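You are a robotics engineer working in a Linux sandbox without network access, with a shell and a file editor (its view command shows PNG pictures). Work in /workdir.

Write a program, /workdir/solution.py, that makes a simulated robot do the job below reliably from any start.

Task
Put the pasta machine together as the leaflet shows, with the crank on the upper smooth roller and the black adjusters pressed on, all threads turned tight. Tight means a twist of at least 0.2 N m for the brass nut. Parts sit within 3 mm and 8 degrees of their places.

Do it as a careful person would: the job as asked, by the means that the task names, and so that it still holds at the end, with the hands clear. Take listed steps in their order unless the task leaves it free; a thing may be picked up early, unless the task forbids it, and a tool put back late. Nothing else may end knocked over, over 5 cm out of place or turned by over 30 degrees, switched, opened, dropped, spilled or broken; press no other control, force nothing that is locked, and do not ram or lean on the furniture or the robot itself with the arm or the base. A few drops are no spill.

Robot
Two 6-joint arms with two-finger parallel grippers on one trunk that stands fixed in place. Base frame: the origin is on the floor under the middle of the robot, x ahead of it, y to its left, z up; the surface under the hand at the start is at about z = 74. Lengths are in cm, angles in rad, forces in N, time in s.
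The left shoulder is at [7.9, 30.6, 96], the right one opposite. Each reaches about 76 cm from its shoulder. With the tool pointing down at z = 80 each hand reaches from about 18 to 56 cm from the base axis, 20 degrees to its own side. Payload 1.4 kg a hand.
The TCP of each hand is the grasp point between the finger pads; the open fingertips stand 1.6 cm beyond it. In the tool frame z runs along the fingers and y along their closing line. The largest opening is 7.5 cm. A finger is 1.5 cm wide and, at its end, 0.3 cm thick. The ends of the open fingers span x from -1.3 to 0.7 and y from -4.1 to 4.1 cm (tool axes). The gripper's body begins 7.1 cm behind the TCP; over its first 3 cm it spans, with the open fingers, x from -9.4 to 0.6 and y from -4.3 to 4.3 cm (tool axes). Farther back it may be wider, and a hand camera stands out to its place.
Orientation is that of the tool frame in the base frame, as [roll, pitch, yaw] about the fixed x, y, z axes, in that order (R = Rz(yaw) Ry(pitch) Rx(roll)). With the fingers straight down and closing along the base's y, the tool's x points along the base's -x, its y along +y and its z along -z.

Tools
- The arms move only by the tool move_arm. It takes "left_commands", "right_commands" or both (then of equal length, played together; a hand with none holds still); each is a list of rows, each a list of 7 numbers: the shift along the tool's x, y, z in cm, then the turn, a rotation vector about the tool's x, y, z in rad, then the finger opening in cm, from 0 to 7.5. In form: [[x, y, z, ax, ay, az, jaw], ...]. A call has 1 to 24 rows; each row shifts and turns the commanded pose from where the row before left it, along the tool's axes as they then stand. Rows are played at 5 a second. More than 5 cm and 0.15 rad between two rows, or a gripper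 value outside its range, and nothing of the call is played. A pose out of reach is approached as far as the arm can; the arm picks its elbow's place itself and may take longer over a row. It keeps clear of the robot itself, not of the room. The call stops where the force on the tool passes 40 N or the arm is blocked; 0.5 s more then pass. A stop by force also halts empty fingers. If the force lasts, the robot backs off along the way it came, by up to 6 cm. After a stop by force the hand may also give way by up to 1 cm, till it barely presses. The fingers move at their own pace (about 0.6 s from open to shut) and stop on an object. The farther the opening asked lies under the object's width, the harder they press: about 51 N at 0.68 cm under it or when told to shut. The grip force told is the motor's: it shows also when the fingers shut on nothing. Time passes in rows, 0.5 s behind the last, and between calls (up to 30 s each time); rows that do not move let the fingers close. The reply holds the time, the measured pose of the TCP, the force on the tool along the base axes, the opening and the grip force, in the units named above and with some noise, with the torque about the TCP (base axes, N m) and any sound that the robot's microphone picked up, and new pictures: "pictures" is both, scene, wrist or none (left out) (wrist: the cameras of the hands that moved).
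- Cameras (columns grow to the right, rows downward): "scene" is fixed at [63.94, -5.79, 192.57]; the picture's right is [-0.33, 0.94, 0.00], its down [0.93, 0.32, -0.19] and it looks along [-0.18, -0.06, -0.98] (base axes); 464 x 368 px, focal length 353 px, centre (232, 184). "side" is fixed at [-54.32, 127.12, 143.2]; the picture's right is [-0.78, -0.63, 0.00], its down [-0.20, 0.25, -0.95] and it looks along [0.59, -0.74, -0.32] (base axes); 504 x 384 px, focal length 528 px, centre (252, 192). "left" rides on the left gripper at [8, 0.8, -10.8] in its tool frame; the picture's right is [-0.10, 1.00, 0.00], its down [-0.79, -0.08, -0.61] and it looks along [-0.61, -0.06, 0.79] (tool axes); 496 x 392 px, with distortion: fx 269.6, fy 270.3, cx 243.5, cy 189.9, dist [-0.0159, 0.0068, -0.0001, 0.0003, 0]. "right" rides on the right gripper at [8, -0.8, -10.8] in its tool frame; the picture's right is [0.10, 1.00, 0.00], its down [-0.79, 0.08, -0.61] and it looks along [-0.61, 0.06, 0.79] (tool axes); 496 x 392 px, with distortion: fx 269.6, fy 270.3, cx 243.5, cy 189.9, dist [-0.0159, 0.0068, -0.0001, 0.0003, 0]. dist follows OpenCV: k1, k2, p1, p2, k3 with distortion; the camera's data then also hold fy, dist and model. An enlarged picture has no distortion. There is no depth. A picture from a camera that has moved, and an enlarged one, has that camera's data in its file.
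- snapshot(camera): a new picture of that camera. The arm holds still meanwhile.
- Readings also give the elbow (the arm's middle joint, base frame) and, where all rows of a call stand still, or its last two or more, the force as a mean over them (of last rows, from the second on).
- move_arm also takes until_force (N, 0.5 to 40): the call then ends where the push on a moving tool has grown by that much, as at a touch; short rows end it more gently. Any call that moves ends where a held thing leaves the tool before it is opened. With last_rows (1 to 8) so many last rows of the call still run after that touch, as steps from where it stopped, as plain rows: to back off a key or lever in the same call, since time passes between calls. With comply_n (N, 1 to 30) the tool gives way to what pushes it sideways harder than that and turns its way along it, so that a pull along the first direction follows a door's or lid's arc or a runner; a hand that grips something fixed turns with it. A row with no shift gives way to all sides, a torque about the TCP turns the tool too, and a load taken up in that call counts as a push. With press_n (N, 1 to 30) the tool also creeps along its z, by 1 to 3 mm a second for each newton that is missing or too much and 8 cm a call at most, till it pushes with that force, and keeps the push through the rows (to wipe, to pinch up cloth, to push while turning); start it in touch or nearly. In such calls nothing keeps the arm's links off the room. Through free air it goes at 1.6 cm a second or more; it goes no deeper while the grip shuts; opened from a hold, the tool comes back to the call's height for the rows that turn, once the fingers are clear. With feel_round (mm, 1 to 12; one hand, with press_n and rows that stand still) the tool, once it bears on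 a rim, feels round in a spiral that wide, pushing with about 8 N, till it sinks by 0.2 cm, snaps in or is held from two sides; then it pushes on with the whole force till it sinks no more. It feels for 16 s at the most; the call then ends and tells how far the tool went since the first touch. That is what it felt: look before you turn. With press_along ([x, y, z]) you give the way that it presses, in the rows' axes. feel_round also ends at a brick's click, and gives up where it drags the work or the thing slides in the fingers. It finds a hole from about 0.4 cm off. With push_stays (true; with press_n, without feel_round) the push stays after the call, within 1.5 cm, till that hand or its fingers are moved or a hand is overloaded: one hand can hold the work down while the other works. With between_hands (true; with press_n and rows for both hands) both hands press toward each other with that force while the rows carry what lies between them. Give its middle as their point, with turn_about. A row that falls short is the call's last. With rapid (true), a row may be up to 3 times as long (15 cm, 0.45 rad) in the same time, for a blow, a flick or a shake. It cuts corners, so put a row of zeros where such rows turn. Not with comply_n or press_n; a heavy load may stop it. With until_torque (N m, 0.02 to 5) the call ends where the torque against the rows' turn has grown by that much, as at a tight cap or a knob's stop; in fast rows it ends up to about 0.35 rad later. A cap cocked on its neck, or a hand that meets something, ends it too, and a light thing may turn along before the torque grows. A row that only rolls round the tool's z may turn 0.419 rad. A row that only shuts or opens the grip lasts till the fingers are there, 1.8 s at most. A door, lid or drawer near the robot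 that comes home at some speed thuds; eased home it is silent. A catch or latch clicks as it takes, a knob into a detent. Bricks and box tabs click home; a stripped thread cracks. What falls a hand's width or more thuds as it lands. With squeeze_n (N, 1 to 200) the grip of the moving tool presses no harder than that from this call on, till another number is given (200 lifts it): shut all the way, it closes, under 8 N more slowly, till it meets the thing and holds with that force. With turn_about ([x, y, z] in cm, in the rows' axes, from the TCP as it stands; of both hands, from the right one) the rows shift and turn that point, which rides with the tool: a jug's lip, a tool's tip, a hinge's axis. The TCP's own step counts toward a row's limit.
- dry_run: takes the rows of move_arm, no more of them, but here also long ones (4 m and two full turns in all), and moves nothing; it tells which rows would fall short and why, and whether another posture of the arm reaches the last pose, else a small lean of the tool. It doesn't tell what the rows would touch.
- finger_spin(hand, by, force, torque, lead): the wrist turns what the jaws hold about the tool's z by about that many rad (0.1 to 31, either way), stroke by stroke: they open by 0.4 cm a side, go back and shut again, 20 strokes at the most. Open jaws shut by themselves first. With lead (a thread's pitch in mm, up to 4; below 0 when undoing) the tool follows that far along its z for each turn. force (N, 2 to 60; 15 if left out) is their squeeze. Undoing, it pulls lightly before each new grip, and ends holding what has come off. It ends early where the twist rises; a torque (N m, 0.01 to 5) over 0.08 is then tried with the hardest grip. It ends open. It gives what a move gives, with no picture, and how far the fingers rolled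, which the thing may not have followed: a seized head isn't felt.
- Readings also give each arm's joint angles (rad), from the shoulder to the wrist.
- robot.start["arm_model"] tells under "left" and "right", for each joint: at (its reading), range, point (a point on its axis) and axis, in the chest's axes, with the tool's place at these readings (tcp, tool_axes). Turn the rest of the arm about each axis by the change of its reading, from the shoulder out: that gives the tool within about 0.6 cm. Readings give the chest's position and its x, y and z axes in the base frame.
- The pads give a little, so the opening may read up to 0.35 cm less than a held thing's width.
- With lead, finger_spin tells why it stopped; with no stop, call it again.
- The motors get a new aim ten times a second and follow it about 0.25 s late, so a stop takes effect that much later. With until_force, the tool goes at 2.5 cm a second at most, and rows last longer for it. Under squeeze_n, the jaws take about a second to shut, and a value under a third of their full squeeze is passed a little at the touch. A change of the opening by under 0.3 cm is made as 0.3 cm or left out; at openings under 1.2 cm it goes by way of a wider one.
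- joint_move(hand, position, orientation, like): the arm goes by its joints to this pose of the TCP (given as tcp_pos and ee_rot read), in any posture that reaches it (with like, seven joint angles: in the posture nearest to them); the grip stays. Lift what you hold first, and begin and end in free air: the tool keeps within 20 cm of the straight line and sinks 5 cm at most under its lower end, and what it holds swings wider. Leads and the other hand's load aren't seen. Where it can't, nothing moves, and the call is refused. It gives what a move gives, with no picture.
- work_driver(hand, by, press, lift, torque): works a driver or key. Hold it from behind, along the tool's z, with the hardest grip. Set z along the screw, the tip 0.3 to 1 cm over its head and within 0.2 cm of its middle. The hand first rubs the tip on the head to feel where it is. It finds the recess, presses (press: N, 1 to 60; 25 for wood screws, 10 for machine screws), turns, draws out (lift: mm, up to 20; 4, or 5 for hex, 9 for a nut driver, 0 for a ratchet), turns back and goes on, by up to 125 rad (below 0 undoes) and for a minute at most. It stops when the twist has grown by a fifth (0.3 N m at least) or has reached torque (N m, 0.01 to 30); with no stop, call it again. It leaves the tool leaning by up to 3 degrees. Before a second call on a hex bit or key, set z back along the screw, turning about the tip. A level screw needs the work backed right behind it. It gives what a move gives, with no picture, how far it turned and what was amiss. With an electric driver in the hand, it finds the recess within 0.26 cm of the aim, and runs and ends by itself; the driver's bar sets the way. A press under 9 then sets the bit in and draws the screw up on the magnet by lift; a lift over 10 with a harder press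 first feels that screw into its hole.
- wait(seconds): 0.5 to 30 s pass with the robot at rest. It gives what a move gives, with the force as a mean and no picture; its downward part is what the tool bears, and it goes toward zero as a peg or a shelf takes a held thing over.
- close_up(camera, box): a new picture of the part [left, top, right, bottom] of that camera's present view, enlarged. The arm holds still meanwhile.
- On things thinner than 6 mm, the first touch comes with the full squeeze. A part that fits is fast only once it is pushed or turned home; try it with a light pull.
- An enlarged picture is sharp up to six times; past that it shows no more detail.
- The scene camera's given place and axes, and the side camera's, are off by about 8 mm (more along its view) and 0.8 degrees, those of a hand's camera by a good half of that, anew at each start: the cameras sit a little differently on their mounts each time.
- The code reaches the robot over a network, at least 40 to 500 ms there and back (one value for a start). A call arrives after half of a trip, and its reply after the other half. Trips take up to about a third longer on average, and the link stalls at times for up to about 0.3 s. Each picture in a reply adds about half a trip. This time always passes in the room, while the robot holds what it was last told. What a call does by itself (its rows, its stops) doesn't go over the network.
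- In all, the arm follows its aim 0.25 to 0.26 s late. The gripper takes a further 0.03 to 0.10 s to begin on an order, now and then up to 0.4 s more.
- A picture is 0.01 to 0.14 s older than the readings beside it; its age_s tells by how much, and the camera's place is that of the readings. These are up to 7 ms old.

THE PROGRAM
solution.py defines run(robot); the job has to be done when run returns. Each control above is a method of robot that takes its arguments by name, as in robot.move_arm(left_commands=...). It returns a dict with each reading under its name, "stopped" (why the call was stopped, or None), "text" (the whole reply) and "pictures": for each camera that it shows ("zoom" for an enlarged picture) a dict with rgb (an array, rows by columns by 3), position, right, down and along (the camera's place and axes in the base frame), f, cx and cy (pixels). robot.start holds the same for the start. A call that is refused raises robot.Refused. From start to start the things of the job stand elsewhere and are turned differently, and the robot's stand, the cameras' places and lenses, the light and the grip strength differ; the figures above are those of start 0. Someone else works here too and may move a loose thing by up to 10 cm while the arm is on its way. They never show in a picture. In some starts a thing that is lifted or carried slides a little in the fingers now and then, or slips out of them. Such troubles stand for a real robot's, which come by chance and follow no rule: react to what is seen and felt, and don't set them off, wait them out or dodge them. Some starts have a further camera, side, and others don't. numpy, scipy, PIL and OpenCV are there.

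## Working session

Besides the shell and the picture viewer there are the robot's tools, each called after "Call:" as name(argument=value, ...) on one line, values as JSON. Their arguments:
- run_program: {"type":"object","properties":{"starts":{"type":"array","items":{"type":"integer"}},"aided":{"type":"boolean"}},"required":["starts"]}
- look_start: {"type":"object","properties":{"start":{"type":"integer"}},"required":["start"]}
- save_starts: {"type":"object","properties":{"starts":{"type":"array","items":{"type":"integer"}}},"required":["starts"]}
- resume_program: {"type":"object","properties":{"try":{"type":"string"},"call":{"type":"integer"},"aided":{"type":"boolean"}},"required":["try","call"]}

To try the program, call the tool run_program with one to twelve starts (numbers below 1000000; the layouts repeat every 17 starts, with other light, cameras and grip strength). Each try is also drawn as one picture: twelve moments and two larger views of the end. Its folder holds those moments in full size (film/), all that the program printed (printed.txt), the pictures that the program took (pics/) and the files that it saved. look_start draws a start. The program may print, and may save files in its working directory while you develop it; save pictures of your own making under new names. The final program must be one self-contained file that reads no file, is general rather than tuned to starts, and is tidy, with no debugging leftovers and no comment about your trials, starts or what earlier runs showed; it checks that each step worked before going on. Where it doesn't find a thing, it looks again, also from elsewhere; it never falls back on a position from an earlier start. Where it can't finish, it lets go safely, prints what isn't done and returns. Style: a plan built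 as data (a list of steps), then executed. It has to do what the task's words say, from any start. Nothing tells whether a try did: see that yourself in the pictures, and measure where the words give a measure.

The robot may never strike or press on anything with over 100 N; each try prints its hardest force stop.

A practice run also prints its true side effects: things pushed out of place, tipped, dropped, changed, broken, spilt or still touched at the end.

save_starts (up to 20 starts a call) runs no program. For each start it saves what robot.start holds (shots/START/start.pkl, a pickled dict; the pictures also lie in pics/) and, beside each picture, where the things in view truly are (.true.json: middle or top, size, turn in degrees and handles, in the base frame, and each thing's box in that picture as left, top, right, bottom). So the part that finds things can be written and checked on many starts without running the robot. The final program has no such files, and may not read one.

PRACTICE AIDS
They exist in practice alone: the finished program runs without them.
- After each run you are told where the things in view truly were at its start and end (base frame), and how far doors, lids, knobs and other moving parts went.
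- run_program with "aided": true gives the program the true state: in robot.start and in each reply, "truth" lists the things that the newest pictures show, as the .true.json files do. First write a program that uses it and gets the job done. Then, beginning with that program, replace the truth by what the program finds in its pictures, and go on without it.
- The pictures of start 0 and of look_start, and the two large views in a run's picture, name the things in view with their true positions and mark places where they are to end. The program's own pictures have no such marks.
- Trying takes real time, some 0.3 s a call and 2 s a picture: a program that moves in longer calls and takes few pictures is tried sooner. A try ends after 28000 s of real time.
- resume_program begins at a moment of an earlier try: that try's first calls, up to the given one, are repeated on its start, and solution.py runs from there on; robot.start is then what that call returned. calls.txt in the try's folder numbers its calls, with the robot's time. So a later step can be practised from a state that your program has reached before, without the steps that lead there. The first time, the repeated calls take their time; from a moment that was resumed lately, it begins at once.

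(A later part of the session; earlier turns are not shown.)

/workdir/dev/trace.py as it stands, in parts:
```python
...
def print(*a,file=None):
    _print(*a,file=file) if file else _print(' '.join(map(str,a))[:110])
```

Call:
run_program(starts=[144,145,146,147,148,151])

```text
start 144: the program ran to its end; ended at 1748 s after 960 calls; force stops 0; side effects: none; picture: runs/070_start144/film.png
truly, at the start (base frame, cm): machine base middle [45.5, 7.8, 80.6], turned -90.0 degrees; smooth roller middle [34.8, 37.3, 76.6], turned -90.0 degrees; ribbed roller middle [41.3, 37.3, 76.6], turned -90.0 degrees; smooth roller middle [54.6, 39.8, 75.3], turned 100.0 degrees; ribbed roller middle [28.3, 37.3, 76.6], turned -90.0 degrees; slide block middle [29.7, -1.3, 75.0], turned 21.0 degrees; slide block middle [24.1, 24.8, 75.0], turned 1.0 degrees; side frame middle [57.2, -17.9, 79.9], turned -77.0 degrees; top bar middle [31.1, -12.8, 76.3], turned -89.0 degrees; slide block middle [54.1, 23.0, 75.0], turned 11.0 degrees; slide block middle [45.3, -10.7, 75.0], turned 152.0 degrees; side frame middle [58.8, -24.7, 79.9], turned -77.0 degrees; top bar middle [31.1, -18.8, 76.3], turned -89.0 degrees; gear guard middle [60.7, 6.8, 79.4], turned 23.0 degrees; crank handle middle [28.1, 14.2, 75.0], turned -86.0 degrees; brass nut middle [37.9, -28.2, 74.9], turned 164.0 degrees
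truly, at the end (base frame, cm): machine base middle [41.8, 6.0, 80.6], turned -95.0 degrees; smooth roller middle [45.1, 3.3, 79.5], turned -95.0 degrees; ribbed roller middle [38.2, 3.9, 82.1], turned -95.0 degrees; smooth roller middle [45.1, 3.5, 82.1], turned -95.0 degrees; ribbed roller middle [38.1, 4.2, 79.5], turned -95.0 degrees; slide block middle [39.0, 12.9, 83.6], turned 85.0 degrees; slide block middle [37.5, -3.7, 83.6], turned 85.0 degrees; side frame middle [40.9, -4.0, 80.3], turned -95.0 degrees; top bar middle [42.4, 12.5, 85.8], turned -96.0 degrees; slide block middle [44.4, -4.3, 83.6], turned 85.0 degrees; slide block middle [45.9, 12.3, 83.6], turned 85.0 degrees; side frame middle [42.4, 12.5, 80.3], turned -95.0 degrees; top bar middle [40.9, -4.0, 85.8], turned -95.0 degrees; gear guard middle [42.7, 15.5, 80.6], turned -95.0 degrees; crank handle middle [44.1, -9.0, 79.2], turned -95.0 degrees; brass nut middle [42.4, 12.5, 86.9], turned 178.0 degrees
the pasta machine is put together

start 145: the program ran to its end; ended at 2007 s after 998 calls; force stops 0; side effects: none; picture: runs/070_start145/film.png
truly, at the start (base frame, cm): machine base middle [51.3, 11.0, 80.6], turned -91.0 degrees; smooth roller middle [39.2, 40.0, 76.6], turned -91.0 degrees; ribbed roller middle [45.7, 39.8, 76.6], turned -91.0 degrees; smooth roller middle [52.2, 39.7, 76.6], turned -91.0 degrees; ribbed roller middle [32.7, 40.1, 76.6], turned -91.0 degrees; slide block middle [72.0, 31.9, 75.0], turned -72.0 degrees; slide block middle [38.4, 17.1, 75.0], turned 123.0 degrees; side frame middle [64.9, -19.5, 79.9], turned -119.0 degrees; top bar middle [39.8, -24.9, 76.3], turned 100.0 degrees; slide block middle [33.7, 16.2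, 75.0], turned 27.0 degrees; slide block middle [46.1, -9.4, 75.0], turned -63.0 degrees; side frame middle [61.5, -25.6, 79.9], turned -119.0 degrees; top bar middle [61.1, -10.1, 75.1], turned 92.0 degrees; gear guard middle [64.0, 2.9, 79.4], turned -165.0 degrees; crank handle middle [36.6, 2.4, 75.0], turned -110.0 degrees; brass nut middle [55.4, -39.5, 74.9], turned 56.0 degrees
truly, at the end (base frame, cm): machine base middle [44.0, 3.9, 80.6], turned -92.0 degrees; smooth roller middle [47.5, 1.5, 82.1], turned -92.0 degrees; ribbed roller middle [40.4, 1.6, 79.5], turned -92.0 degrees; smooth roller middle [47.5, 1.3, 79.5], turned -92.0 degrees; ribbed roller middle [40.5, 1.8, 82.1], turned -92.0 degrees; slide block middle [47.7, 10.3, 83.6], turned -92.0 degrees; slide block middle [40.2, -6.2, 83.6], turned 88.0 degrees; side frame middle [43.7, -6.3, 80.3], turned -92.0 degrees; top bar middle [44.3, 10.4, 85.8], turned -92.0 degrees; slide block middle [40.8, 10.5, 83.6], turned 88.0 degrees; slide block middle [47.2, -6.3, 83.6], turned -92.0 degrees; side frame middle [44.2, 10.4, 80.3], turned -92.0 degrees; top bar middle [43.7, -6.3, 85.8], turned -92.0 degrees; gear guard middle [44.3, 13.4, 80.6], turned -92.0 degrees; crank handle middle [47.0, -11.0, 79.2], turned -92.0 degrees; brass nut middle [43.6, -6.2, 86.9], turned -87.0 degrees
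the pasta machine is put together

start 146: the program ran to its end; ended at 1952 s after 988 calls; force stops 0; side effects: none; picture: runs/070_start146/film.png
truly, at the start (base frame, cm): machine base middle [49.6, 11.0, 80.6], turned -88.0 degrees; smooth roller middle [61.0, 26.9, 75.3], turned -88.0 degrees; ribbed roller middle [46.0, 38.1, 76.6], turned -107.0 degrees; smooth roller middle [52.2, 36.3, 76.6], turned -107.0 degrees; ribbed roller middle [33.5, 41.8, 76.6], turned -107.0 degrees; slide block middle [34.6, 14.0, 75.0], turned -141.0 degrees; slide block middle [36.7, 21.4, 75.0], turned 138.0 degrees; side frame middle [55.6, -21.8, 79.9], turned -101.0 degrees; top bar middle [67.0, -7.2, 75.1], turned -33.0 degrees; slide block middle [61.5, 3.0, 75.0], turned -168.0 degrees; slide block middle [36.5, 7.9, 75.0], turned -103.0 degrees; side frame middle [54.2, -28.7, 79.9], turned -101.0 degrees; top bar middle [37.8, -22.2, 76.3], turned -93.0 degrees; gear guard middle [66.2, 35.0, 79.4], turned -4.0 degrees; crank handle middle [35.0, -1.2, 75.0], turned -96.0 degrees; brass nut middle [43.2, -32.5, 74.9], turned -143.0 degrees
truly, at the end (base frame, cm): machine base middle [43.3, 5.5, 80.6], turned -99.0 degrees; smooth roller middle [46.5, 2.7, 82.1], turned -98.0 degrees; ribbed roller middle [39.5, 3.6, 82.1], turned -98.0 degrees; smooth roller middle [46.4, 2.5, 79.5], turned -99.0 degrees; ribbed roller middle [39.5, 3.8, 79.5], turned -99.0 degrees; slide block middle [38.4, -4.0, 83.6], turned -99.0 degrees; slide block middle [40.9, 12.4, 83.6], turned 81.0 degrees; side frame middle [44.4, 11.9, 80.3], turned -99.0 degrees; top bar middle [41.8, -4.5, 85.8], turned -99.0 degrees; slide block middle [45.3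, -5.1, 83.6], turned -99.0 degrees; slide block middle [47.8, 11.3, 83.6], turned -99.0 degrees; side frame middle [41.8, -4.6, 80.3], turned -99.0 degrees; top bar middle [44.3, 11.9, 85.8], turned -99.0 degrees; gear guard middle [44.7, 14.8, 80.6], turned -99.0 degrees; crank handle middle [44.7, -9.7, 79.2], turned -99.0 degrees; brass nut middle [41.8, -4.5, 86.9], turned 47.0 degrees
fit the adjuster at the crank end: the adjuster is not where it was
the pasta machine is put together

start 147: the program ran to its end; ended at 2192 s after 945 calls; force stops 0; side effects: none; picture: runs/070_start147/film.png
truly, at the start (base frame, cm): machine base middle [49.9, -2.4, 80.6], turned 91.0 degrees; smooth roller middle [40.6, 27.3, 76.6], turned -89.0 degrees; ribbed roller middle [47.1, 27.4, 76.6], turned -89.0 degrees; smooth roller middle [60.7, 29.3, 75.5], turned 149.0 degrees; ribbed roller middle [34.1, 27.1, 76.6], turned -89.0 degrees; slide block middle [32.6, 2.2, 75.0], turned -62.0 degrees; slide block middle [46.8, -21.2, 75.0], turned 93.0 degrees; side frame middle [54.5, -28.7, 79.9], turned -91.0 degrees; top bar middle [41.8, -27.6, 75.8], turned 172.0 degrees; slide block middle [29.4, 27.7, 75.0], turned 158.0 degrees; slide block middle [39.1, 11.2, 75.0], turned 131.0 degrees; side frame middle [54.4, -35.7, 79.9], turned -91.0 degrees; top bar middle [51.6, -44.9, 75.1], turned 141.0 degrees; gear guard middle [65.8, 14.6, 79.4], turned 135.0 degrees; crank handle middle [35.4, -10.1, 75.0], turned -70.0 degrees; brass nut middle [65.4, -10.0, 74.9], turned -94.0 degrees
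truly, at the end (base frame, cm): machine base middle [43.8, -2.0, 80.6], turned 91.0 degrees; smooth roller middle [40.3, 0.1, 82.1], turned 91.0 degrees; ribbed roller middle [47.3, 0.3, 79.5], turned 91.0 degrees; smooth roller middle [40.3, 0.4, 79.5], turned 91.0 degrees; ribbed roller middle [47.3, 0.4, 82.1], turned 91.0 degrees; slide block middle [47.1, 8.2, 83.6], turned 91.0 degrees; slide block middle [40.4, -8.6, 83.6], turned 91.0 degrees; side frame middle [43.6, 8.1, 80.3], turned -89.0 degrees; top bar middle [43.6, 8.0, 85.8], turned 91.0 degrees; slide block middle [47.5, -8.5, 83.6], turned 91.0 degrees; slide block middle [40.1, 8.0, 83.6], turned 91.0 degrees; side frame middle [43.9, -8.5, 80.3], turned -89.0 degrees; top bar middle [44.0, -8.5, 85.8], turned 91.0 degrees; gear guard middle [44.0, -11.4, 80.6], turned 91.0 degrees; crank handle middle [39.9, 12.6, 79.2], turned 91.0 degrees; brass nut middle [43.6, 8.1, 86.9], turned -88.0 degrees
the pasta machine is put together

start 148: the program ran to its end; ended at 3415 s after 1535 calls; force stops 0; side effects: none; picture: runs/070_start148/film.png
truly, at the start (base frame, cm): machine base middle [62.1, 6.4, 80.6], turned 72.0 degrees; smooth roller middle [46.5, 42.7, 76.6], turned -85.0 degrees; ribbed roller middle [53.0, 43.3, 76.6], turned -85.0 degrees; smooth roller middle [59.4, 43.8, 76.6], turned -85.0 degrees; ribbed roller middle [40.0, 42.2, 76.6], turned -85.0 degrees; slide block middle [34.4, 40.8, 75.0], turned 123.0 degrees; slide block middle [39.6, -0.9, 75.0], turned 174.0 degrees; side frame middle [58.4, -14.6, 79.9], turned -81.0 degrees; top bar middle [62.5, -16.9, 75.9], turned 98.0 degrees; slide block middle [34.6, 45.7, 75.0], turned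 154.0 degrees; slide block middle [55.6, 23.7, 75.0], turned -176.0 degrees; side frame middle [59.5, -21.5, 79.9], turned -81.0 degrees; top bar middle [40.0, -15.9, 76.3], turned -61.0 degrees; gear guard middle [73.7, 34.7, 79.4], turned -73.0 degrees; crank handle middle [40.5, 8.1, 75.0], turned -122.0 degrees; brass nut middle [47.2, 21.7, 74.9], turned 149.0 degrees
truly, at the end (base frame, cm): machine base middle [37.9, 6.1, 80.6], turned 87.0 degrees; smooth roller middle [34.5, 8.7, 79.5], turned 87.0 degrees; ribbed roller middle [41.5, 8.2, 79.5], turned 87.0 degrees; smooth roller middle [34.6, 8.6, 82.1], turned 87.0 degrees; ribbed roller middle [41.6, 8.2, 82.1], turned 87.0 degrees; slide block middle [35.0, 16.3, 83.6], turned 87.0 degrees; slide block middle [34.1, -0.2, 83.6], turned 86.0 degrees; side frame middle [38.5, 16.2, 80.3], turned -93.0 degrees; top bar middle [38.4, 16.2, 85.8], turned 87.0 degrees; slide block middle [41.0, -0.6, 83.6], turned 86.0 degrees; slide block middle [42.0, 16.0, 83.6], turned -93.0 degrees; side frame middle [37.5, -0.4, 80.3], turned -94.0 degrees; top bar middle [37.5, -0.4, 85.8], turned 86.0 degrees; gear guard middle [37.4, -3.3, 80.6], turned 87.0 degrees; crank handle middle [35.3, 21.1, 79.2], turned 86.0 degrees; brass nut middle [38.4, 16.2, 86.9], turned -172.0 degrees
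fit the side frame at the guard end: the side frame at the guard end does not go in
the side frame at the guard end has left the fingers
fit the side frame at the guard end: the side frame slipped out of the fingers
fit the side frame at the guard end: the side frame at the guard end does not go in
the upper ribbed roller has left the fingers
fit the upper ribbed roller: the ribbed roller slipped out of the fingers
the brass nut at the crank end has left the fingers
fit the brass nut at the crank end: the brass nut slipped out of the fingers
fit the gear guard: the fingers missed the gear guard
the pasta machine is put together

start 151: the program ran to its end; ended at 1629 s after 861 calls; force stops 0; side effects: none; picture: runs/070_start151/film.png
truly, at the start (base frame, cm): machine base middle [49.9, 2.4, 80.6], turned -91.0 degrees; smooth roller middle [47.2, 34.4, 76.6], turned -100.0 degrees; ribbed roller middle [53.6, 33.3, 76.6], turned -100.0 degrees; smooth roller middle [70.6, 27.7, 75.4], turned 6.0 degrees; ribbed roller middle [40.8, 35.5, 76.6], turned -100.0 degrees; slide block middle [63.7, 15.1, 75.0], turned 156.0 degrees; slide block middle [50.4, 17.8, 75.0], turned 21.0 degrees; side frame middle [54.7, -24.0, 79.9], turned -90.0 degrees; top bar middle [28.9, -20.2, 75.1], turned -177.0 degrees; slide block middle [66.6, 10.1, 75.0], turned 177.0 degrees; slide block middle [60.8, 9.8, 75.0], turned 13.0 degrees; side frame middle [54.7, -31.0, 79.9], turned -90.0 degrees; top bar middle [38.4, -31.7, 76.3], turned 95.0 degrees; gear guard middle [64.5, -1.1, 79.4], turned 140.0 degrees; crank handle middle [33.7, -7.0, 75.0], turned -94.0 degrees; brass nut middle [52.6, -14.8, 74.9], turned -46.0 degrees
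truly, at the end (base frame, cm): machine base middle [40.8, 1.8, 80.6], turned -92.0 degrees; smooth roller middle [44.3, -0.8, 79.5], turned -92.0 degrees; ribbed roller middle [37.3, -0.4, 79.5], turned -92.0 degrees; smooth roller middle [75.8, 31.9, 75.3], turned -71.0 degrees; ribbed roller middle [40.7, 35.5, 76.6], turned -100.0 degrees; slide block middle [63.7, 15.1, 75.0], turned 156.0 degrees; slide block middle [50.4, 17.8, 75.0], turned 21.0 degrees; side frame middle [40.5, -8.3, 80.3], turned -92.0 degrees; top bar middle [28.9, -20.2, 75.1], turned -177.0 degrees; slide block middle [66.6, 10.1, 75.0], turned 177.0 degrees; slide block middle [60.8, 9.8, 75.0], turned 13.0 degrees; side frame middle [41.1, 8.3, 80.3], turned -92.0 degrees; top bar middle [38.4, -31.7, 76.3], turned 95.0 degrees; gear guard middle [64.5, -1.1, 79.4], turned 140.0 degrees; crank handle middle [42.0, -47.9, 75.0], turned 120.0 degrees; brass nut middle [52.6, -14.8, 74.9], turned -46.0 degrees
fit the side frame at the guard end: the side frame at the guard end does not go in
fit the side frame at the guard end: the side frame at the guard end does not go in
the side frame at the guard end has left the fingers
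fit the side frame at the guard end: the side frame slipped out of the fingers
the side frame at the guard end has left the fingers
fit the side frame at the guard end: the side frame slipped out of the fingers
fit the upper smooth roller: no hand can get at the smooth roller
fit the upper smooth roller: no hand can get at the smooth roller
fit the upper smooth roller: no hand can get at the smooth roller
fit the upper smooth roller: no hand can get at the smooth roller
fit the upper smooth roller: no hand can get at the smooth roller
fit the upper smooth roller: no hand can get at the smooth roller
fit the upper smooth roller: no hand can get at the smooth roller
fit the upper smooth roller: no hand can get at the smooth roller
not done: fit the upper smooth roller; fit the upper ribbed roller; fit the rear slide block at the guard end; fit the rear slide block at the crank end; fit the front slide block at the guard end; fit the front slide block at the crank end; fit the top bar at the guard end; fit the top bar at the crank end; fit the brass nut at the guard end; tighten the brass nut at the guard end; fit the brass nut at the crank end; tighten the brass nut at the crank end; fit the gear guard; fit the adjuster at the guard end; press home the adjuster at the guard end; fit the adjuster at the crank end; press home the adjuster at the crank end; fit the crank; settle the crank; draw the hands back
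```

View /workdir/runs/070_start151/film.png

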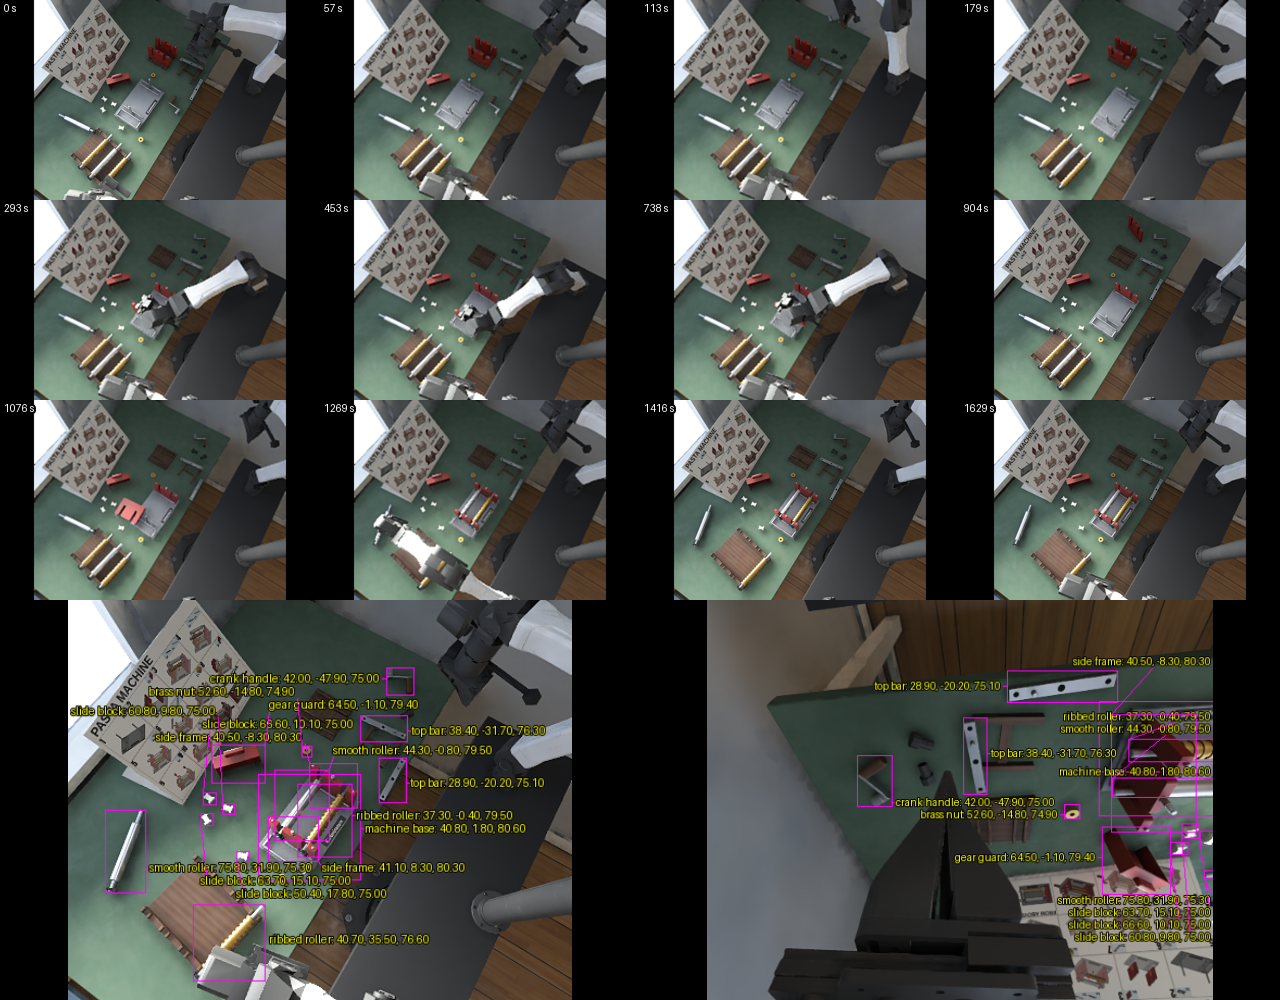

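```bash
cd /workdir/runs/070_start151; ls; ls pics | wc -l; head -c 3000 calls.txt; ls pics | head -20
```

```text
calls.txt
film
film.png
pics
printed.txt
solution.py
618
1 0.8 s joint_move
2 3.2 s move_arm
3 4.0 s joint_move
4 7.7 s move_arm
5 7.7 s snapshot
6 7.9 s close_up
7 8.0 s close_up
8 8.2 s close_up
9 8.3 s close_up
10 8.5 s close_up
11 8.6 s close_up
12 8.7 s close_up
13 8.9 s close_up
14 9.0 s close_up
15 9.2 s close_up
16 9.3 s close_up
17 22.9 s move_arm
18 28.2 s move_arm
19 28.3 s close_up
20 34.0 s move_arm
21 34.1 s close_up
22 37.9 s move_arm
23 38.0 s close_up
24 42.1 s move_arm
25 42.1 s close_up
26 47.8 s move_arm
27 49.2 s move_arm
28 49.3 s close_up
29 51.9 s move_arm
30 52.0 s close_up
31 57.2 s move_arm
32 61.5 s move_arm
33 61.6 s close_up
34 67.7 s move_arm
35 68.5 s move_arm
36 68.6 s close_up
37 73.4 s move_arm
38 73.5 s close_up
39 78.3 s move_arm
40 78.4 s close_up
41 84.0 s move_arm
42 85.8 s move_arm
43 85.9 s close_up
44 89.0 s move_arm
45 89.1 s close_up
46 94.6 s move_arm
47 94.7 s close_up
48 97.0 s move_arm
49 98.9 s move_arm
50 99.9 s move_arm
51 101.5 s move_arm
52 102.7 s move_arm
53 104.9 s move_arm
54 105.0 s close_up
55 106.0 s joint_move
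56 112.8 s move_arm
57 115.4 s move_arm
58 115.5 s close_up
59 117.5 s move_arm
60 119.7 s move_arm
61 120.7 s move_arm
62 121.9 s move_arm
63 123.9 s move_arm
64 127.8 s move_arm
65 127.9 s close_up
66 130.3 s move_arm
67 131.3 s move_arm
68 137.4 s move_arm
69 137.5 s close_up
70 140.2 s move_arm
71 141.4 s move_arm
72 142.6 s move_arm
73 147.1 s move_arm
74 148.1 s move_arm
75 149.1 s move_arm
76 150.1 s move_arm
77 151.3 s move_arm
78 153.3 s move_arm
79 154.3 s move_arm
80 155.5 s move_arm
81 157.5 s move_arm
82 158.3 s joint_move
83 162.5 s move_arm
84 166.4 s move_arm
85 166.5 s snapshot
86 166.7 s close_up
87 166.8 s close_up
88 167.0 s close_up
89 167.1 s close_up
90 167.2 s close_up
91 167.3 s close_up
92 167.5 s close_up
93 167.6 s close_up
94 167.8 s close_up
95 167.9 s close_up
96 168.0 s close_up
97 178.5 s move_arm
98 182.9 s move_arm
99 183.0 s close_up
100 188.9 s move_arm
101 189.1 s close_up
102 194.3 s move_arm
103 199.7 s move_arm
104 200.5 s joint_move
105 200.6 s close_up
106 204.6 s move_arm
107 204.7 s close_up
108 217.2 s move_arm
109 217.3 s close_up
110 219.4 s move_arm
111 221.2 s move_arm
112 223.1 s move_arm
113 224.1 s move_arm
114 226.6 s move_arm
115 226.6 s close_up
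116 230.9 s move_arm
117 231.0 s close_up
118 232.4 s move_arm
119 234.6 s move_arm
120 234.7 s close_up
121 237.1 s move_arm
122 240.1 s move_arm
123 242.1 s move_arm
124 244.1 s move_arm
125 246.1 s move_arm
126 249.2 s move_arm
127 251.0 s move_arm
128 252.0 s move_arm
129 253.4 s move_arm
130 255.4 s move_arm
131 255.5 s close_up
132 259.9 s move_arm
133 260.7 s joint_move
134 260.8 s close_up
135 262.8 s move_arm
136 263.8 s move_arm
137 265.6 s move_arm
138 267.5 s move_arm
139 268.5 s move_arm
140 270.9 s move_arm
141 271.0 s close_up
142 277.0 s move_arm
143 277.1 s close_up
144 277.3 s close_up
145 279.3 s move_arm
146 282.1 s move_arm
147 282.2 s close_up
148 282.4 s close_up
149 285.1 s move_arm
150 286.9 s move_arm
151 288.5 s 000_left.json
000_left.png
000_right.json
000_right.png
000_scene.json
000_scene.png
000_side.json
000_side.png
006_scene.json
006_scene.png
007_zoom.json
007_zoom.png
008_zoom.json
008_zoom.png
009_zoom.json
009_zoom.png
010_zoom.json
010_zoom.png
011_zoom.json
011_zoom.png
```

```bash
cd /workdir/runs/070_start151; awk '$2>1235 && $2<1345' calls.txt | tr '\n' ';'; echo; ls -la --time-style=full-iso pics | sed -n 1,3p; cat pics/007_zoom.json; echo; for f in pics/*.json; do python3 - "$f" <<'E'
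import sys,json
d=json.load(open(sys.argv[1])); 
print(sys.argv[1][5:-5], [round(x) for x in d['position']], end=' | ')
E
done 2>/dev/null | tail -c 4500
```

```text
650 1236.9 s move_arm;651 1238.7 s move_arm;652 1240.5 s move_arm;653 1241.7 s move_arm;654 1244.0 s move_arm;655 1244.1 s close_up;656 1249.7 s move_arm;657 1249.8 s close_up;658 1253.4 s move_arm;659 1255.4 s move_arm;660 1256.4 s move_arm;661 1258.4 s move_arm;662 1259.4 s move_arm;663 1260.4 s move_arm;664 1262.4 s move_arm;665 1262.5 s close_up;666 1269.0 s move_arm;667 1269.1 s close_up;668 1271.3 s wait;669 1276.0 s move_arm;670 1278.2 s move_arm;671 1278.3 s snapshot;672 1278.4 s close_up;673 1278.6 s close_up;674 1278.7 s close_up;675 1278.8 s close_up;676 1279.0 s close_up;677 1279.1 s close_up;678 1279.3 s close_up;679 1279.4 s close_up;680 1279.5 s close_up;681 1279.7 s close_up;682 1279.8 s close_up;683 1293.2 s move_arm;684 1298.0 s move_arm;685 1298.1 s close_up;686 1299.8 s wait;687 1304.5 s move_arm;688 1305.3 s joint_move;689 1307.5 s move_arm;690 1307.6 s snapshot;691 1307.8 s close_up;692 1307.9 s close_up;693 1308.0 s close_up;694 1308.2 s close_up;695 1308.3 s close_up;696 1308.5 s close_up;697 1308.6 s close_up;698 1308.7 s close_up;699 1308.9 s close_up;700 1309.0 s close_up;701 1309.2 s close_up;702 1316.5 s move_arm;703 1320.7 s move_arm;704 1320.8 s close_up;705 1327.0 s move_arm;706 1328.2 s move_arm;707 1328.3 s close_up;708 1333.4 s move_arm;709 1337.5 s move_arm;710 1337.6 s close_up;711 1343.2 s move_arm;712 1343.3 s close_up;
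total 77868
drwxr-xr-x 2 agent agent  20480 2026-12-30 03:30:36.701704002 +0000 .
drwxr-xr-x 4 agent agent   4096 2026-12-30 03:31:14.703356771 +0000 ..
{"position": [22.63, 25.72, 181.38], "right": [-0.8388, -0.5444, 0.0], "down": [-0.5147, 0.7931, -0.3256], "along": [0.1773, -0.2731, -0.9455], "f": 1252.4, "cx": 332.8, "cy": 588.8, "age_s": 0.02}
, 26, 181] | 519_zoom [23, 26, 181] | 520_zoom [23, 26, 181] | 521_zoom [23, 26, 181] | 522_zoom [23, 26, 181] | 523_zoom [23, 26, 181] | 524_zoom [23, 26, 181] | 527_zoom [35, 23, 106] | 529_zoom [20, -11, 94] | 532_zoom [31, 5, 99] | 534_zoom [37, -19, 103] | 536_zoom [42, -37, 86] | 544_zoom [46, -40, 85] | 553_scene [23, 26, 181] | 554_zoom [23, 26, 181] | 555_zoom [23, 26, 181] | 556_zoom [23, 26, 181] | 557_zoom [23, 26, 181] | 558_zoom [23, 26, 181] | 559_zoom [23, 26, 181] | 560_zoom [23, 26, 181] | 561_zoom [23, 26, 181] | 562_zoom [23, 26, 181] | 563_zoom [23, 26, 181] | 564_zoom [23, 26, 181] | 567_zoom [36, 15, 105] | 570_zoom [32, 1, 107] | 574_zoom [38, 2, 110] | 576_zoom [30, -23, 96] | 578_zoom [47, -57, 82] | 587_zoom [48, -53, 80] | 589_zoom [52, -37, 98] | 598_zoom [39, -41, 85] | 605_zoom [43, -41, 85] | 614_scene [23, 26, 181] | 615_zoom [23, 26, 181] | 616_zoom [23, 26, 181] | 617_zoom [23, 26, 181] | 618_zoom [23, 26, 181] | 619_zoom [23, 26, 181] | 620_zoom [23, 26, 181] | 621_zoom [23, 26, 181] | 622_zoom [23, 26, 181] | 623_zoom [23, 26, 181] | 624_zoom [23, 26, 181] | 625_zoom [23, 26, 181] | 628_zoom [37, 28, 100] | 630_zoom [12, 6, 96] | 633_zoom [32, 1, 100] | 635_zoom [13, 8, 97] | 638_zoom [52, 27, 82] | 646_zoom [52, 24, 82] | 650_zoom [38, 20, 98] | 658_zoom [28, 29, 93] | 664_zoom [29, 28, 92] | 666_zoom [30, 9, 104] | 677_zoom [28, 9, 95] | 680_zoom [49, 46, 91] | 689_zoom [49, 45, 89] | 691_zoom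 [43, 10, 97] | 693_zoom [43, 10, 97] | 701_zoom [43, 11, 94] | 704_zoom [55, 45, 90] | 710_zoom [56, 44, 89] | 712_zoom [35, 10, 96] | 720_zoom [33, 11, 93] | 723_zoom [54, 27, 83] | 727_scene [23, 26, 181] | 728_zoom [23, 26, 181] | 729_zoom [23, 26, 181] | 730_zoom [23, 26, 181] | 731_zoom [23, 26, 181] | 732_zoom [23, 26, 181] | 733_zoom [23, 26, 181] | 734_zoom [23, 26, 181] | 735_zoom [23, 26, 181] | 736_zoom [23, 26, 181] | 737_zoom [23, 26, 181] | 738_zoom [23, 26, 181] | 741_zoom [67, 24, 88] | 746_scene [23, 26, 181] | 747_zoom [23, 26, 181] | 748_zoom [23, 26, 181] | 749_zoom [23, 26, 181] | 750_zoom [23, 26, 181] | 751_zoom [23, 26, 181] | 752_zoom [23, 26, 181] | 753_zoom [23, 26, 181] | 754_zoom [23, 26, 181] | 755_zoom [23, 26, 181] | 756_zoom [23, 26, 181] | 757_zoom [23, 26, 181] | 760_zoom [38, 17, 102] | 763_zoom [21, 3, 107] | 766_zoom [38, 2, 101] | 768_zoom [16, -3, 102] | 771_zoom [62, 48, 85] | 775_scene [23, 26, 181] | 776_zoom [23, 26, 181] | 777_zoom [23, 26, 181] | 778_zoom [23, 26, 181] | 779_zoom [23, 26, 181] | 780_zoom [23, 26, 181] | 781_zoom [23, 26, 181] | 782_zoom [23, 26, 181] | 783_zoom [23, 26, 181] | 784_zoom [23, 26, 181] | 785_zoom [23, 26, 181] | 786_zoom [23, 26, 181] | 789_zoom [36, 17, 105] | 791_zoom [19, -7, 96] | 794_zoom [50, -16, 96] | 796_zoom [31, 2, 105] | 800_zoom [66, 27, 88] | 804_scene [23, 26, 181] | 805_zoom [23, 26, 181] | 806_zoom [23, 26, 181] | 807_zoom [23, 26, 181] | 808_zoom [23, 26, 181] | 809_zoom [23, 26, 181] | 810_zoom [23, 26, 181] | 811_zoom [23, 26, 181] | 812_zoom [23, 26, 181] | 813_zoom [23, 26, 181] | 814_zoom [23, 26, 181] | 815_zoom [23, 26, 181] | 818_zoom [36, 28, 97] | 820_zoom [28, 16, 104] | 823_zoom [39, -3, 104] | 825_zoom [14, 5, 98] | 828_zoom [68, 21, 88] | 832_scene [23, 26, 181]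 | 833_zoom [23, 26, 181] | 834_zoom [23, 26, 181] | 835_zoom [23, 26, 181] | 836_zoom [23, 26, 181] | 837_zoom [23, 26, 181] | 838_zoom [23, 26, 181] | 839_zoom [23, 26, 181] | 840_zoom [23, 26, 181] | 841_zoom [23, 26, 181] | 842_zoom [23, 26, 181] | 843_zoom [23, 26, 181] | 847_zoom [33, 17, 106] | 849_zoom [23, 3, 99] | 852_zoom [42, -9, 100] | 854_zoom [44, -29, 95] | 857_zoom [66, 27, 88] | 861_scene [23, 26, 181] | 862_zoom [23, 26, 181] | 863_zoom [23, 26, 181] | 864_zoom [23, 26, 181] | 865_zoom [23, 26, 181] | 866_zoom [23, 26, 181] | 867_zoom [23, 26, 181] | 868_zoom [23, 26, 181] | 869_zoom [23, 26, 181] | 870_zoom [23, 26, 181] | 871_zoom [23, 26, 181] | 872_zoom [23, 26, 181] | 875_zoom [37, 32, 96] | 877_zoom [21, 2, 106] | 880_zoom [28, -3, 99] | 882_zoom [23, 14, 94] | 885_zoom [67, 24, 88] | 889_scene [23, 26, 181] | 890_zoom [23, 26, 181] | 891_zoom [23, 26, 181] | 892_zoom [23, 26, 181] | 893_zoom [23, 26, 181] | 894_zoom [23, 26, 181] | 895_zoom [23, 26, 181] | 896_zoom [23, 26, 181] | 897_zoom [23, 26, 181] | 898_zoom [23, 26, 181] | 899_zoom [23, 26, 181] | 900_zoom [23, 26, 181] | 904_zoom [34, 24, 105] | 907_zoom [38, 2, 103] | 910_zoom [45, -12, 97] | 912_zoom [42, -24, 94] | 915_zoom [68, 21, 88] | 
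```

```bash
cd /workdir; cat src/m_handle.py; cat dev/mont.py
```

```text
# ---------------------------------------------------------------- picking up and putting down

def look_at_held(world, arm, grasps=None, freedom=1.0, view=None):
    """Finds how the held thing sits in the fingers, searching more widely if it has slid."""
    view = view or world.close_up(arm, apply(arm.tool @ arm.grasp, arm.held.shape.corners), 1.5)
    poses, fits = [arm.tool @ grasp for grasp in grasps or [arm.grasp]], []
    for scale in (freedom, 3.0):
        cov = spread(scale * np.array([0.25, 0.1, 0.25]), scale * np.array([2.0, 4.0, 2.0]), arm.tool)
        fits.append(world.sight_held(arm, view, poses, cov, arm.tool[:3, 3]))
        if fits[0].support > 0.62:
            break
    best = fits[-1] if fits[-1].support > fits[0].support + 0.06 else fits[0]
    if best.support > 0.35:
        arm.hold = inv(view.T) @ best.T
    return best.support


def refute(world, thing):
    world.forget(thing)
    world.refuted += [(thing.kind, thing.sighted_at), (thing.kind, thing.centre)]


def examine(world, thing):
    """Places a loose thing anew by a look from above, or else strikes it out."""
    thing.examined, arm = True, arm_beside(world, thing.centre)
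    look_from_elsewhere(world, arm, apply(thing.T, thing.shape.outline), [thing])
    if not world.sight_thing(arm, thing):
        refute(world, thing)
        raise Trouble(f"the {thing.kind.name} is not where it was")


def arm_beside(world, point):
    """The arm on whose side a point lies, with the other one out of its way."""
    return use(world, min(world.arms.values(), key=lambda arm: np.linalg.norm(arm.kin.root - point)))


def search_closely(world, kind, everywhere=True):
    """Looks for a missing part with the hands' cameras: in and round the machine, where one fell, and then all over the table."""
    patch = np.array([(x, y, 1.0) for x in np.linspace(-7, 7, 6) for y in np.linspace(-7, 7, 6)])
    places = [apply(world.machine, (x, 0, 1.2)) for x in (0, 0, -13, 13)] + world.drops.get(kind, [])[-1:]
    for place in places + [(x, y, world.level) for y in (-40, -20, 0, 20, 40, -57, 57) for x in (38, 58) if everywhere]:
        points = patch + place
        if world.on_table(points.mean(0)):
            arm = arm_beside(world, points.mean(0))
            look_from_elsewhere(world, arm, points[world.obstacles().distance(points) > 0.3])
            if world.scan(arm, kind, points.mean(0)):
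                return


def close_fingers(arm, width):
    """Shuts the fingers on a thing of about this width; step by step, so that a bad bite does not flick it away."""
    if width > 1.2:
        jaws = [jaw for jaw in width + np.array([0.95, 0.6, 0.25, -0.1, -0.45]) if jaw < arm.jaw - 0.3]
        arm.jaw = float(jaws[-1])
        arm.play([[0, 0, 0, 0, 0, 0, float(jaw)] for jaw in jaws])
        while arm.jaw > 0.7 and arm.width < arm.jaw + 0.15:
            arm.grip(arm.jaw - 0.35)
    arm.grip(0.0)


def pick(world, arm, thing, T, grip):
    """Takes a loose thing; gives False, with the hand still empty, if another grip is due.

    A grip that comes to nothing stays on the list of letdowns, which makes it dearer from then on."""
    kind, planned = thing.kind, T @ grip.T
    world.letdowns.append((arm, planned))
    try:
        travel(world, arm, planned @ shift(z=-STAND_OFF), grip.width + grip.slack, rest=2)
    except NoWay:
        return False
    if not world.sight_thing(arm, thing):
        examine(world, thing)
        return False
    T = kind.levelled(kind.twin_nearest(thing.T, T))
    tool = T @ grip.T
    distance, angle = gap(tool, planned)
    room = clearance(world, arm, world.raised(kind.shape, T) @ grip.T, grip.width + grip.slack, world.obstacles([thing]))[0]
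    trace("pick", arm.hand, kind.name, "off %.2f %.1f room %.2f margin %.2f" % (distance, angle / DEG, room, arm.kin.margin(tool)[0]))
    if distance > 1.5 or angle > 12 * DEG:
        world.letdowns.pop()
        return False
    if arm.kin.margin(tool)[0] < 0 or room < -0.1:
        return False
    if arm.reach(tool @ shift(z=-2.2), 0.25) > 0.8:
        return False
    if arm.reach(tool, 0.2, tries=2) > 0.45 and arm.reach(tool, 0.4, tries=4) > 0.55:
        trace("POOR: pick miss", arm.miss(tool))
        arm.glide(tool @ shift(z=-STAND_OFF), 1.2, free=False)
        return False
    slip = inv(arm.tool) @ tool
    trace("closing", slip[:3, 3])
    slip = pose(slip[:3, 3] * (1, 0, 1), rot(rotvec(slip) * EY))
    close_fingers(arm, grip.width)
    if arm.width < max(0.25, 0.6 * grip.width - 0.2) or arm.width > grip.width + 1.2:
        let_go(arm, grip.width + grip.slack + 0.5)
        raise Trouble(f"the fingers missed the {kind.name}")
    world.letdowns.pop()
    grasps = [slip @ inv(grip.settled), slip @ inv(grip.T)]
    arm.held, arm.hold, arm.load, arm.gripped = thing, inv(arm.mount) @ grasps[0], kind.weight, grip
    arm.glide(moved(arm.tool, (0, 0, 2.8)), 0.9, rest=2)
    check_hold(world, arm)
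    support = look_at_held(world, arm, grasps[:1 + grip.poor])
    if support < 0.76 and kind.shape.radius < 2.5 and is_turned_over(world, arm, support):
        trace("POOR: TURNED OVER")
        thing.T = tool @ arm.grasp
        put_away(world, arm)
    return bool(arm.held)


def is_turned_over(world, arm, support):
    """Whether a small part fits the picture of the fingers much better with another side up."""
    hold, centre = arm.hold, pose(arm.held.shape.centre)
    grasps = [arm.grasp @ centre @ turn(axis, k * QUARTER) @ inv(centre) for axis in (EX, EY) for k in (1, 2, 3)]
    if look_at_held(world, arm, grasps) < support + 0.1:
        arm.hold = hold
    return arm.hold is not hold


class Slipped(Trouble):
    """A part has left the fingers."""


def lose(world, arm):
    """Notes that the held thing has fallen; gives its name."""
    thing, arm.held, arm.load = arm.held, None, 0.0
    trace("LOST", thing.kind.name, apply(arm.tool @ arm.grasp, thing.shape.centre))
    world.forget(thing)
    world.fallen.add(thing.kind)
    world.drops.setdefault(thing.kind, []).append((*arm.tool[:2, 3], world.level))
    return thing.kind.name


def check_hold(world, arm):
    if arm.held and arm.width < 0.25:
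        raise Slipped(f"the {lose(world, arm)} slipped out of the fingers")


def let_go(arm, opening, way=None):
    """Takes the strain off the arm, opens the fingers and draws them away, straight back unless a way is given."""
    arm.relax()
    arm.held, arm.load = None, 0.0
    arm.grip(opening)
    arm.glide(moved(arm.tool, -STAND_OFF * arm.tool[:3, 2] if way is None else way), 1.2, free=False)


def put_down(world, arm, T):
    """Stands the held thing on the table, at T or a twin of it."""
    thing = arm.held
    tools = T @ thing.kind.twins @ inv(arm.grasp)
    room = np.minimum(arm.kin.margin(tools), 0.3) - 0.1 * np.arccos(-tools[:, 2, 2].clip(-1, 1))
    tool = thing.kind.twin_nearest(T, T) @ inv(arm.grasp) if arm.kin.margin(T @ inv(arm.grasp))[0] > 0.02 else tools[room.argmax()]
    travel(world, arm, moved(tool, (0, 0, 2.5)))
    check_hold(world, arm)
    look_at_held(world, arm, freedom=0.5)
    tool = thing.kind.twin_nearest(T, tool @ arm.grasp) @ inv(arm.grasp)
    arm.glide(moved(tool, (0, 0, 0.5)), 1.0)
    arm.load = 0.0
    arm.glide(moved(tool, (0, 0, -0.45)), 0.35, free=False, rest=2)
    landed = arm.tool @ arm.grasp
    trace("put", thing.kind.name, landed[:3, 3] - T[:3, 3])
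    thing.T, thing.cov = moved(landed, (0, 0, world.level - apply(landed, thing.shape.corners)[:, 2].min())), spread((0.2, 0.2, 0.1), 2)
    thing.fell, thing.score = False, 1.0
    let_go(arm, arm.width + max(1.0, arm.gripped.slack))


def put_away(world, arm):
    """Stands the held thing on any free spot, or else back where it was taken from."""
    for spared in (world.reserved(), ()):
        T = handiest(free_spots(world, arm.held, spared, holder=arm), world.obstacles())
        if T is not None:
            try:
                return put_down(world, use(world, arm), T)
            except NoWay:
                continue
    put_down(world, arm, arm.held.T)


def use(world, arm):
    """Gets the other arm out of the way."""
    park(world, arm.partner)
    return arm


def set_aside(world, thing, spared=()):
    """Moves a loose part to a free spot within easy reach, after any that are in the way."""
    thing.shifts += 1
    for _ in range(6):
        chain = plan_move(world, thing, None, spared)
        if chain is None:
            make_room(world, [thing])
            continue
        start, column, spot = chain[0]
        arm, T, grip = start.choice(column)
        if pick(world, use(world, arm), thing, T, grip):
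            return put_down(world, arm, spot.choice(column)[1])
    raise Trouble(f"no grip works for the {thing.kind.name}")


def make_room(world, things):
    """Takes away a part that keeps the hands from one of these; a doubtful one is first looked at from close by."""
    for thing in things:
        if not thing.examined and (thing.fell or thing.score < 0.75):
            return examine(world, thing)
        blocker = blocker_of(world, thing)
        if blocker:
            return set_aside(world, blocker, [thing.centre + [(x, y, 0) for x in (-16, 8) for y in (-12, 12)]])
    for thing in [t for t in things if t.score < 0.7]:
        refute(world, thing)
    raise Trouble(f"no hand can get at the {things[0].kind.name}")
import sys
from PIL import Image
def mont(files,out,cols=2,scale=1):
    ims=[Image.open(f).convert('RGB') if isinstance(f,str) else Image.fromarray(f) for f in files]
    ims=[i.resize((int(i.width*scale),int(i.height*scale)),Image.LANCZOS) for i in ims]
    w=max(i.width for i in ims);h=max(i.height for i in ims)
    rows=(len(ims)+cols-1)//cols
    M=Image.new('RGB',(w*cols,h*rows))
    for k,i in enumerate(ims): M.paste(i,((k%cols)*w,(k//cols)*h))
    M.save(out)
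if __name__=='__main__':
    mont(sys.argv[4:],sys.argv[1],int(sys.argv[2]),float(sys.argv[3]))
```

```bash
cd /workdir/runs/070_start151; python3 ../../dev/mont.py /tmp/m.png 3 0.8 pics/704_zoom.png pics/710_zoom.png pics/712_zoom.png pics/720_zoom.png pics/723_zoom.png pics/727_scene.png pics/741_zoom.png film/09_1269s.png pics/771_zoom.png; cat pics/723_zoom.json; cat pics/741_zoom.json
```

```text
{"position": [53.58, 27.36, 82.57], "right": [-0.0963, 0.9847, -0.1452], "down": [0.2029, 0.1622, 0.9657], "along": [0.9745, 0.0634, -0.2154], "f": 440.4, "cx": 305.1, "cy": 312.2, "age_s": 0.021}{"position": [67.28, 23.87, 88.23], "right": [-0.7513, -0.2139, -0.6243], "down": [-0.5955, 0.6274, 0.5018], "along": [0.2843, 0.7488, -0.5988], "f": 384.9, "cx": 274.1, "cy": 272.9, "age_s": 0.041}
```

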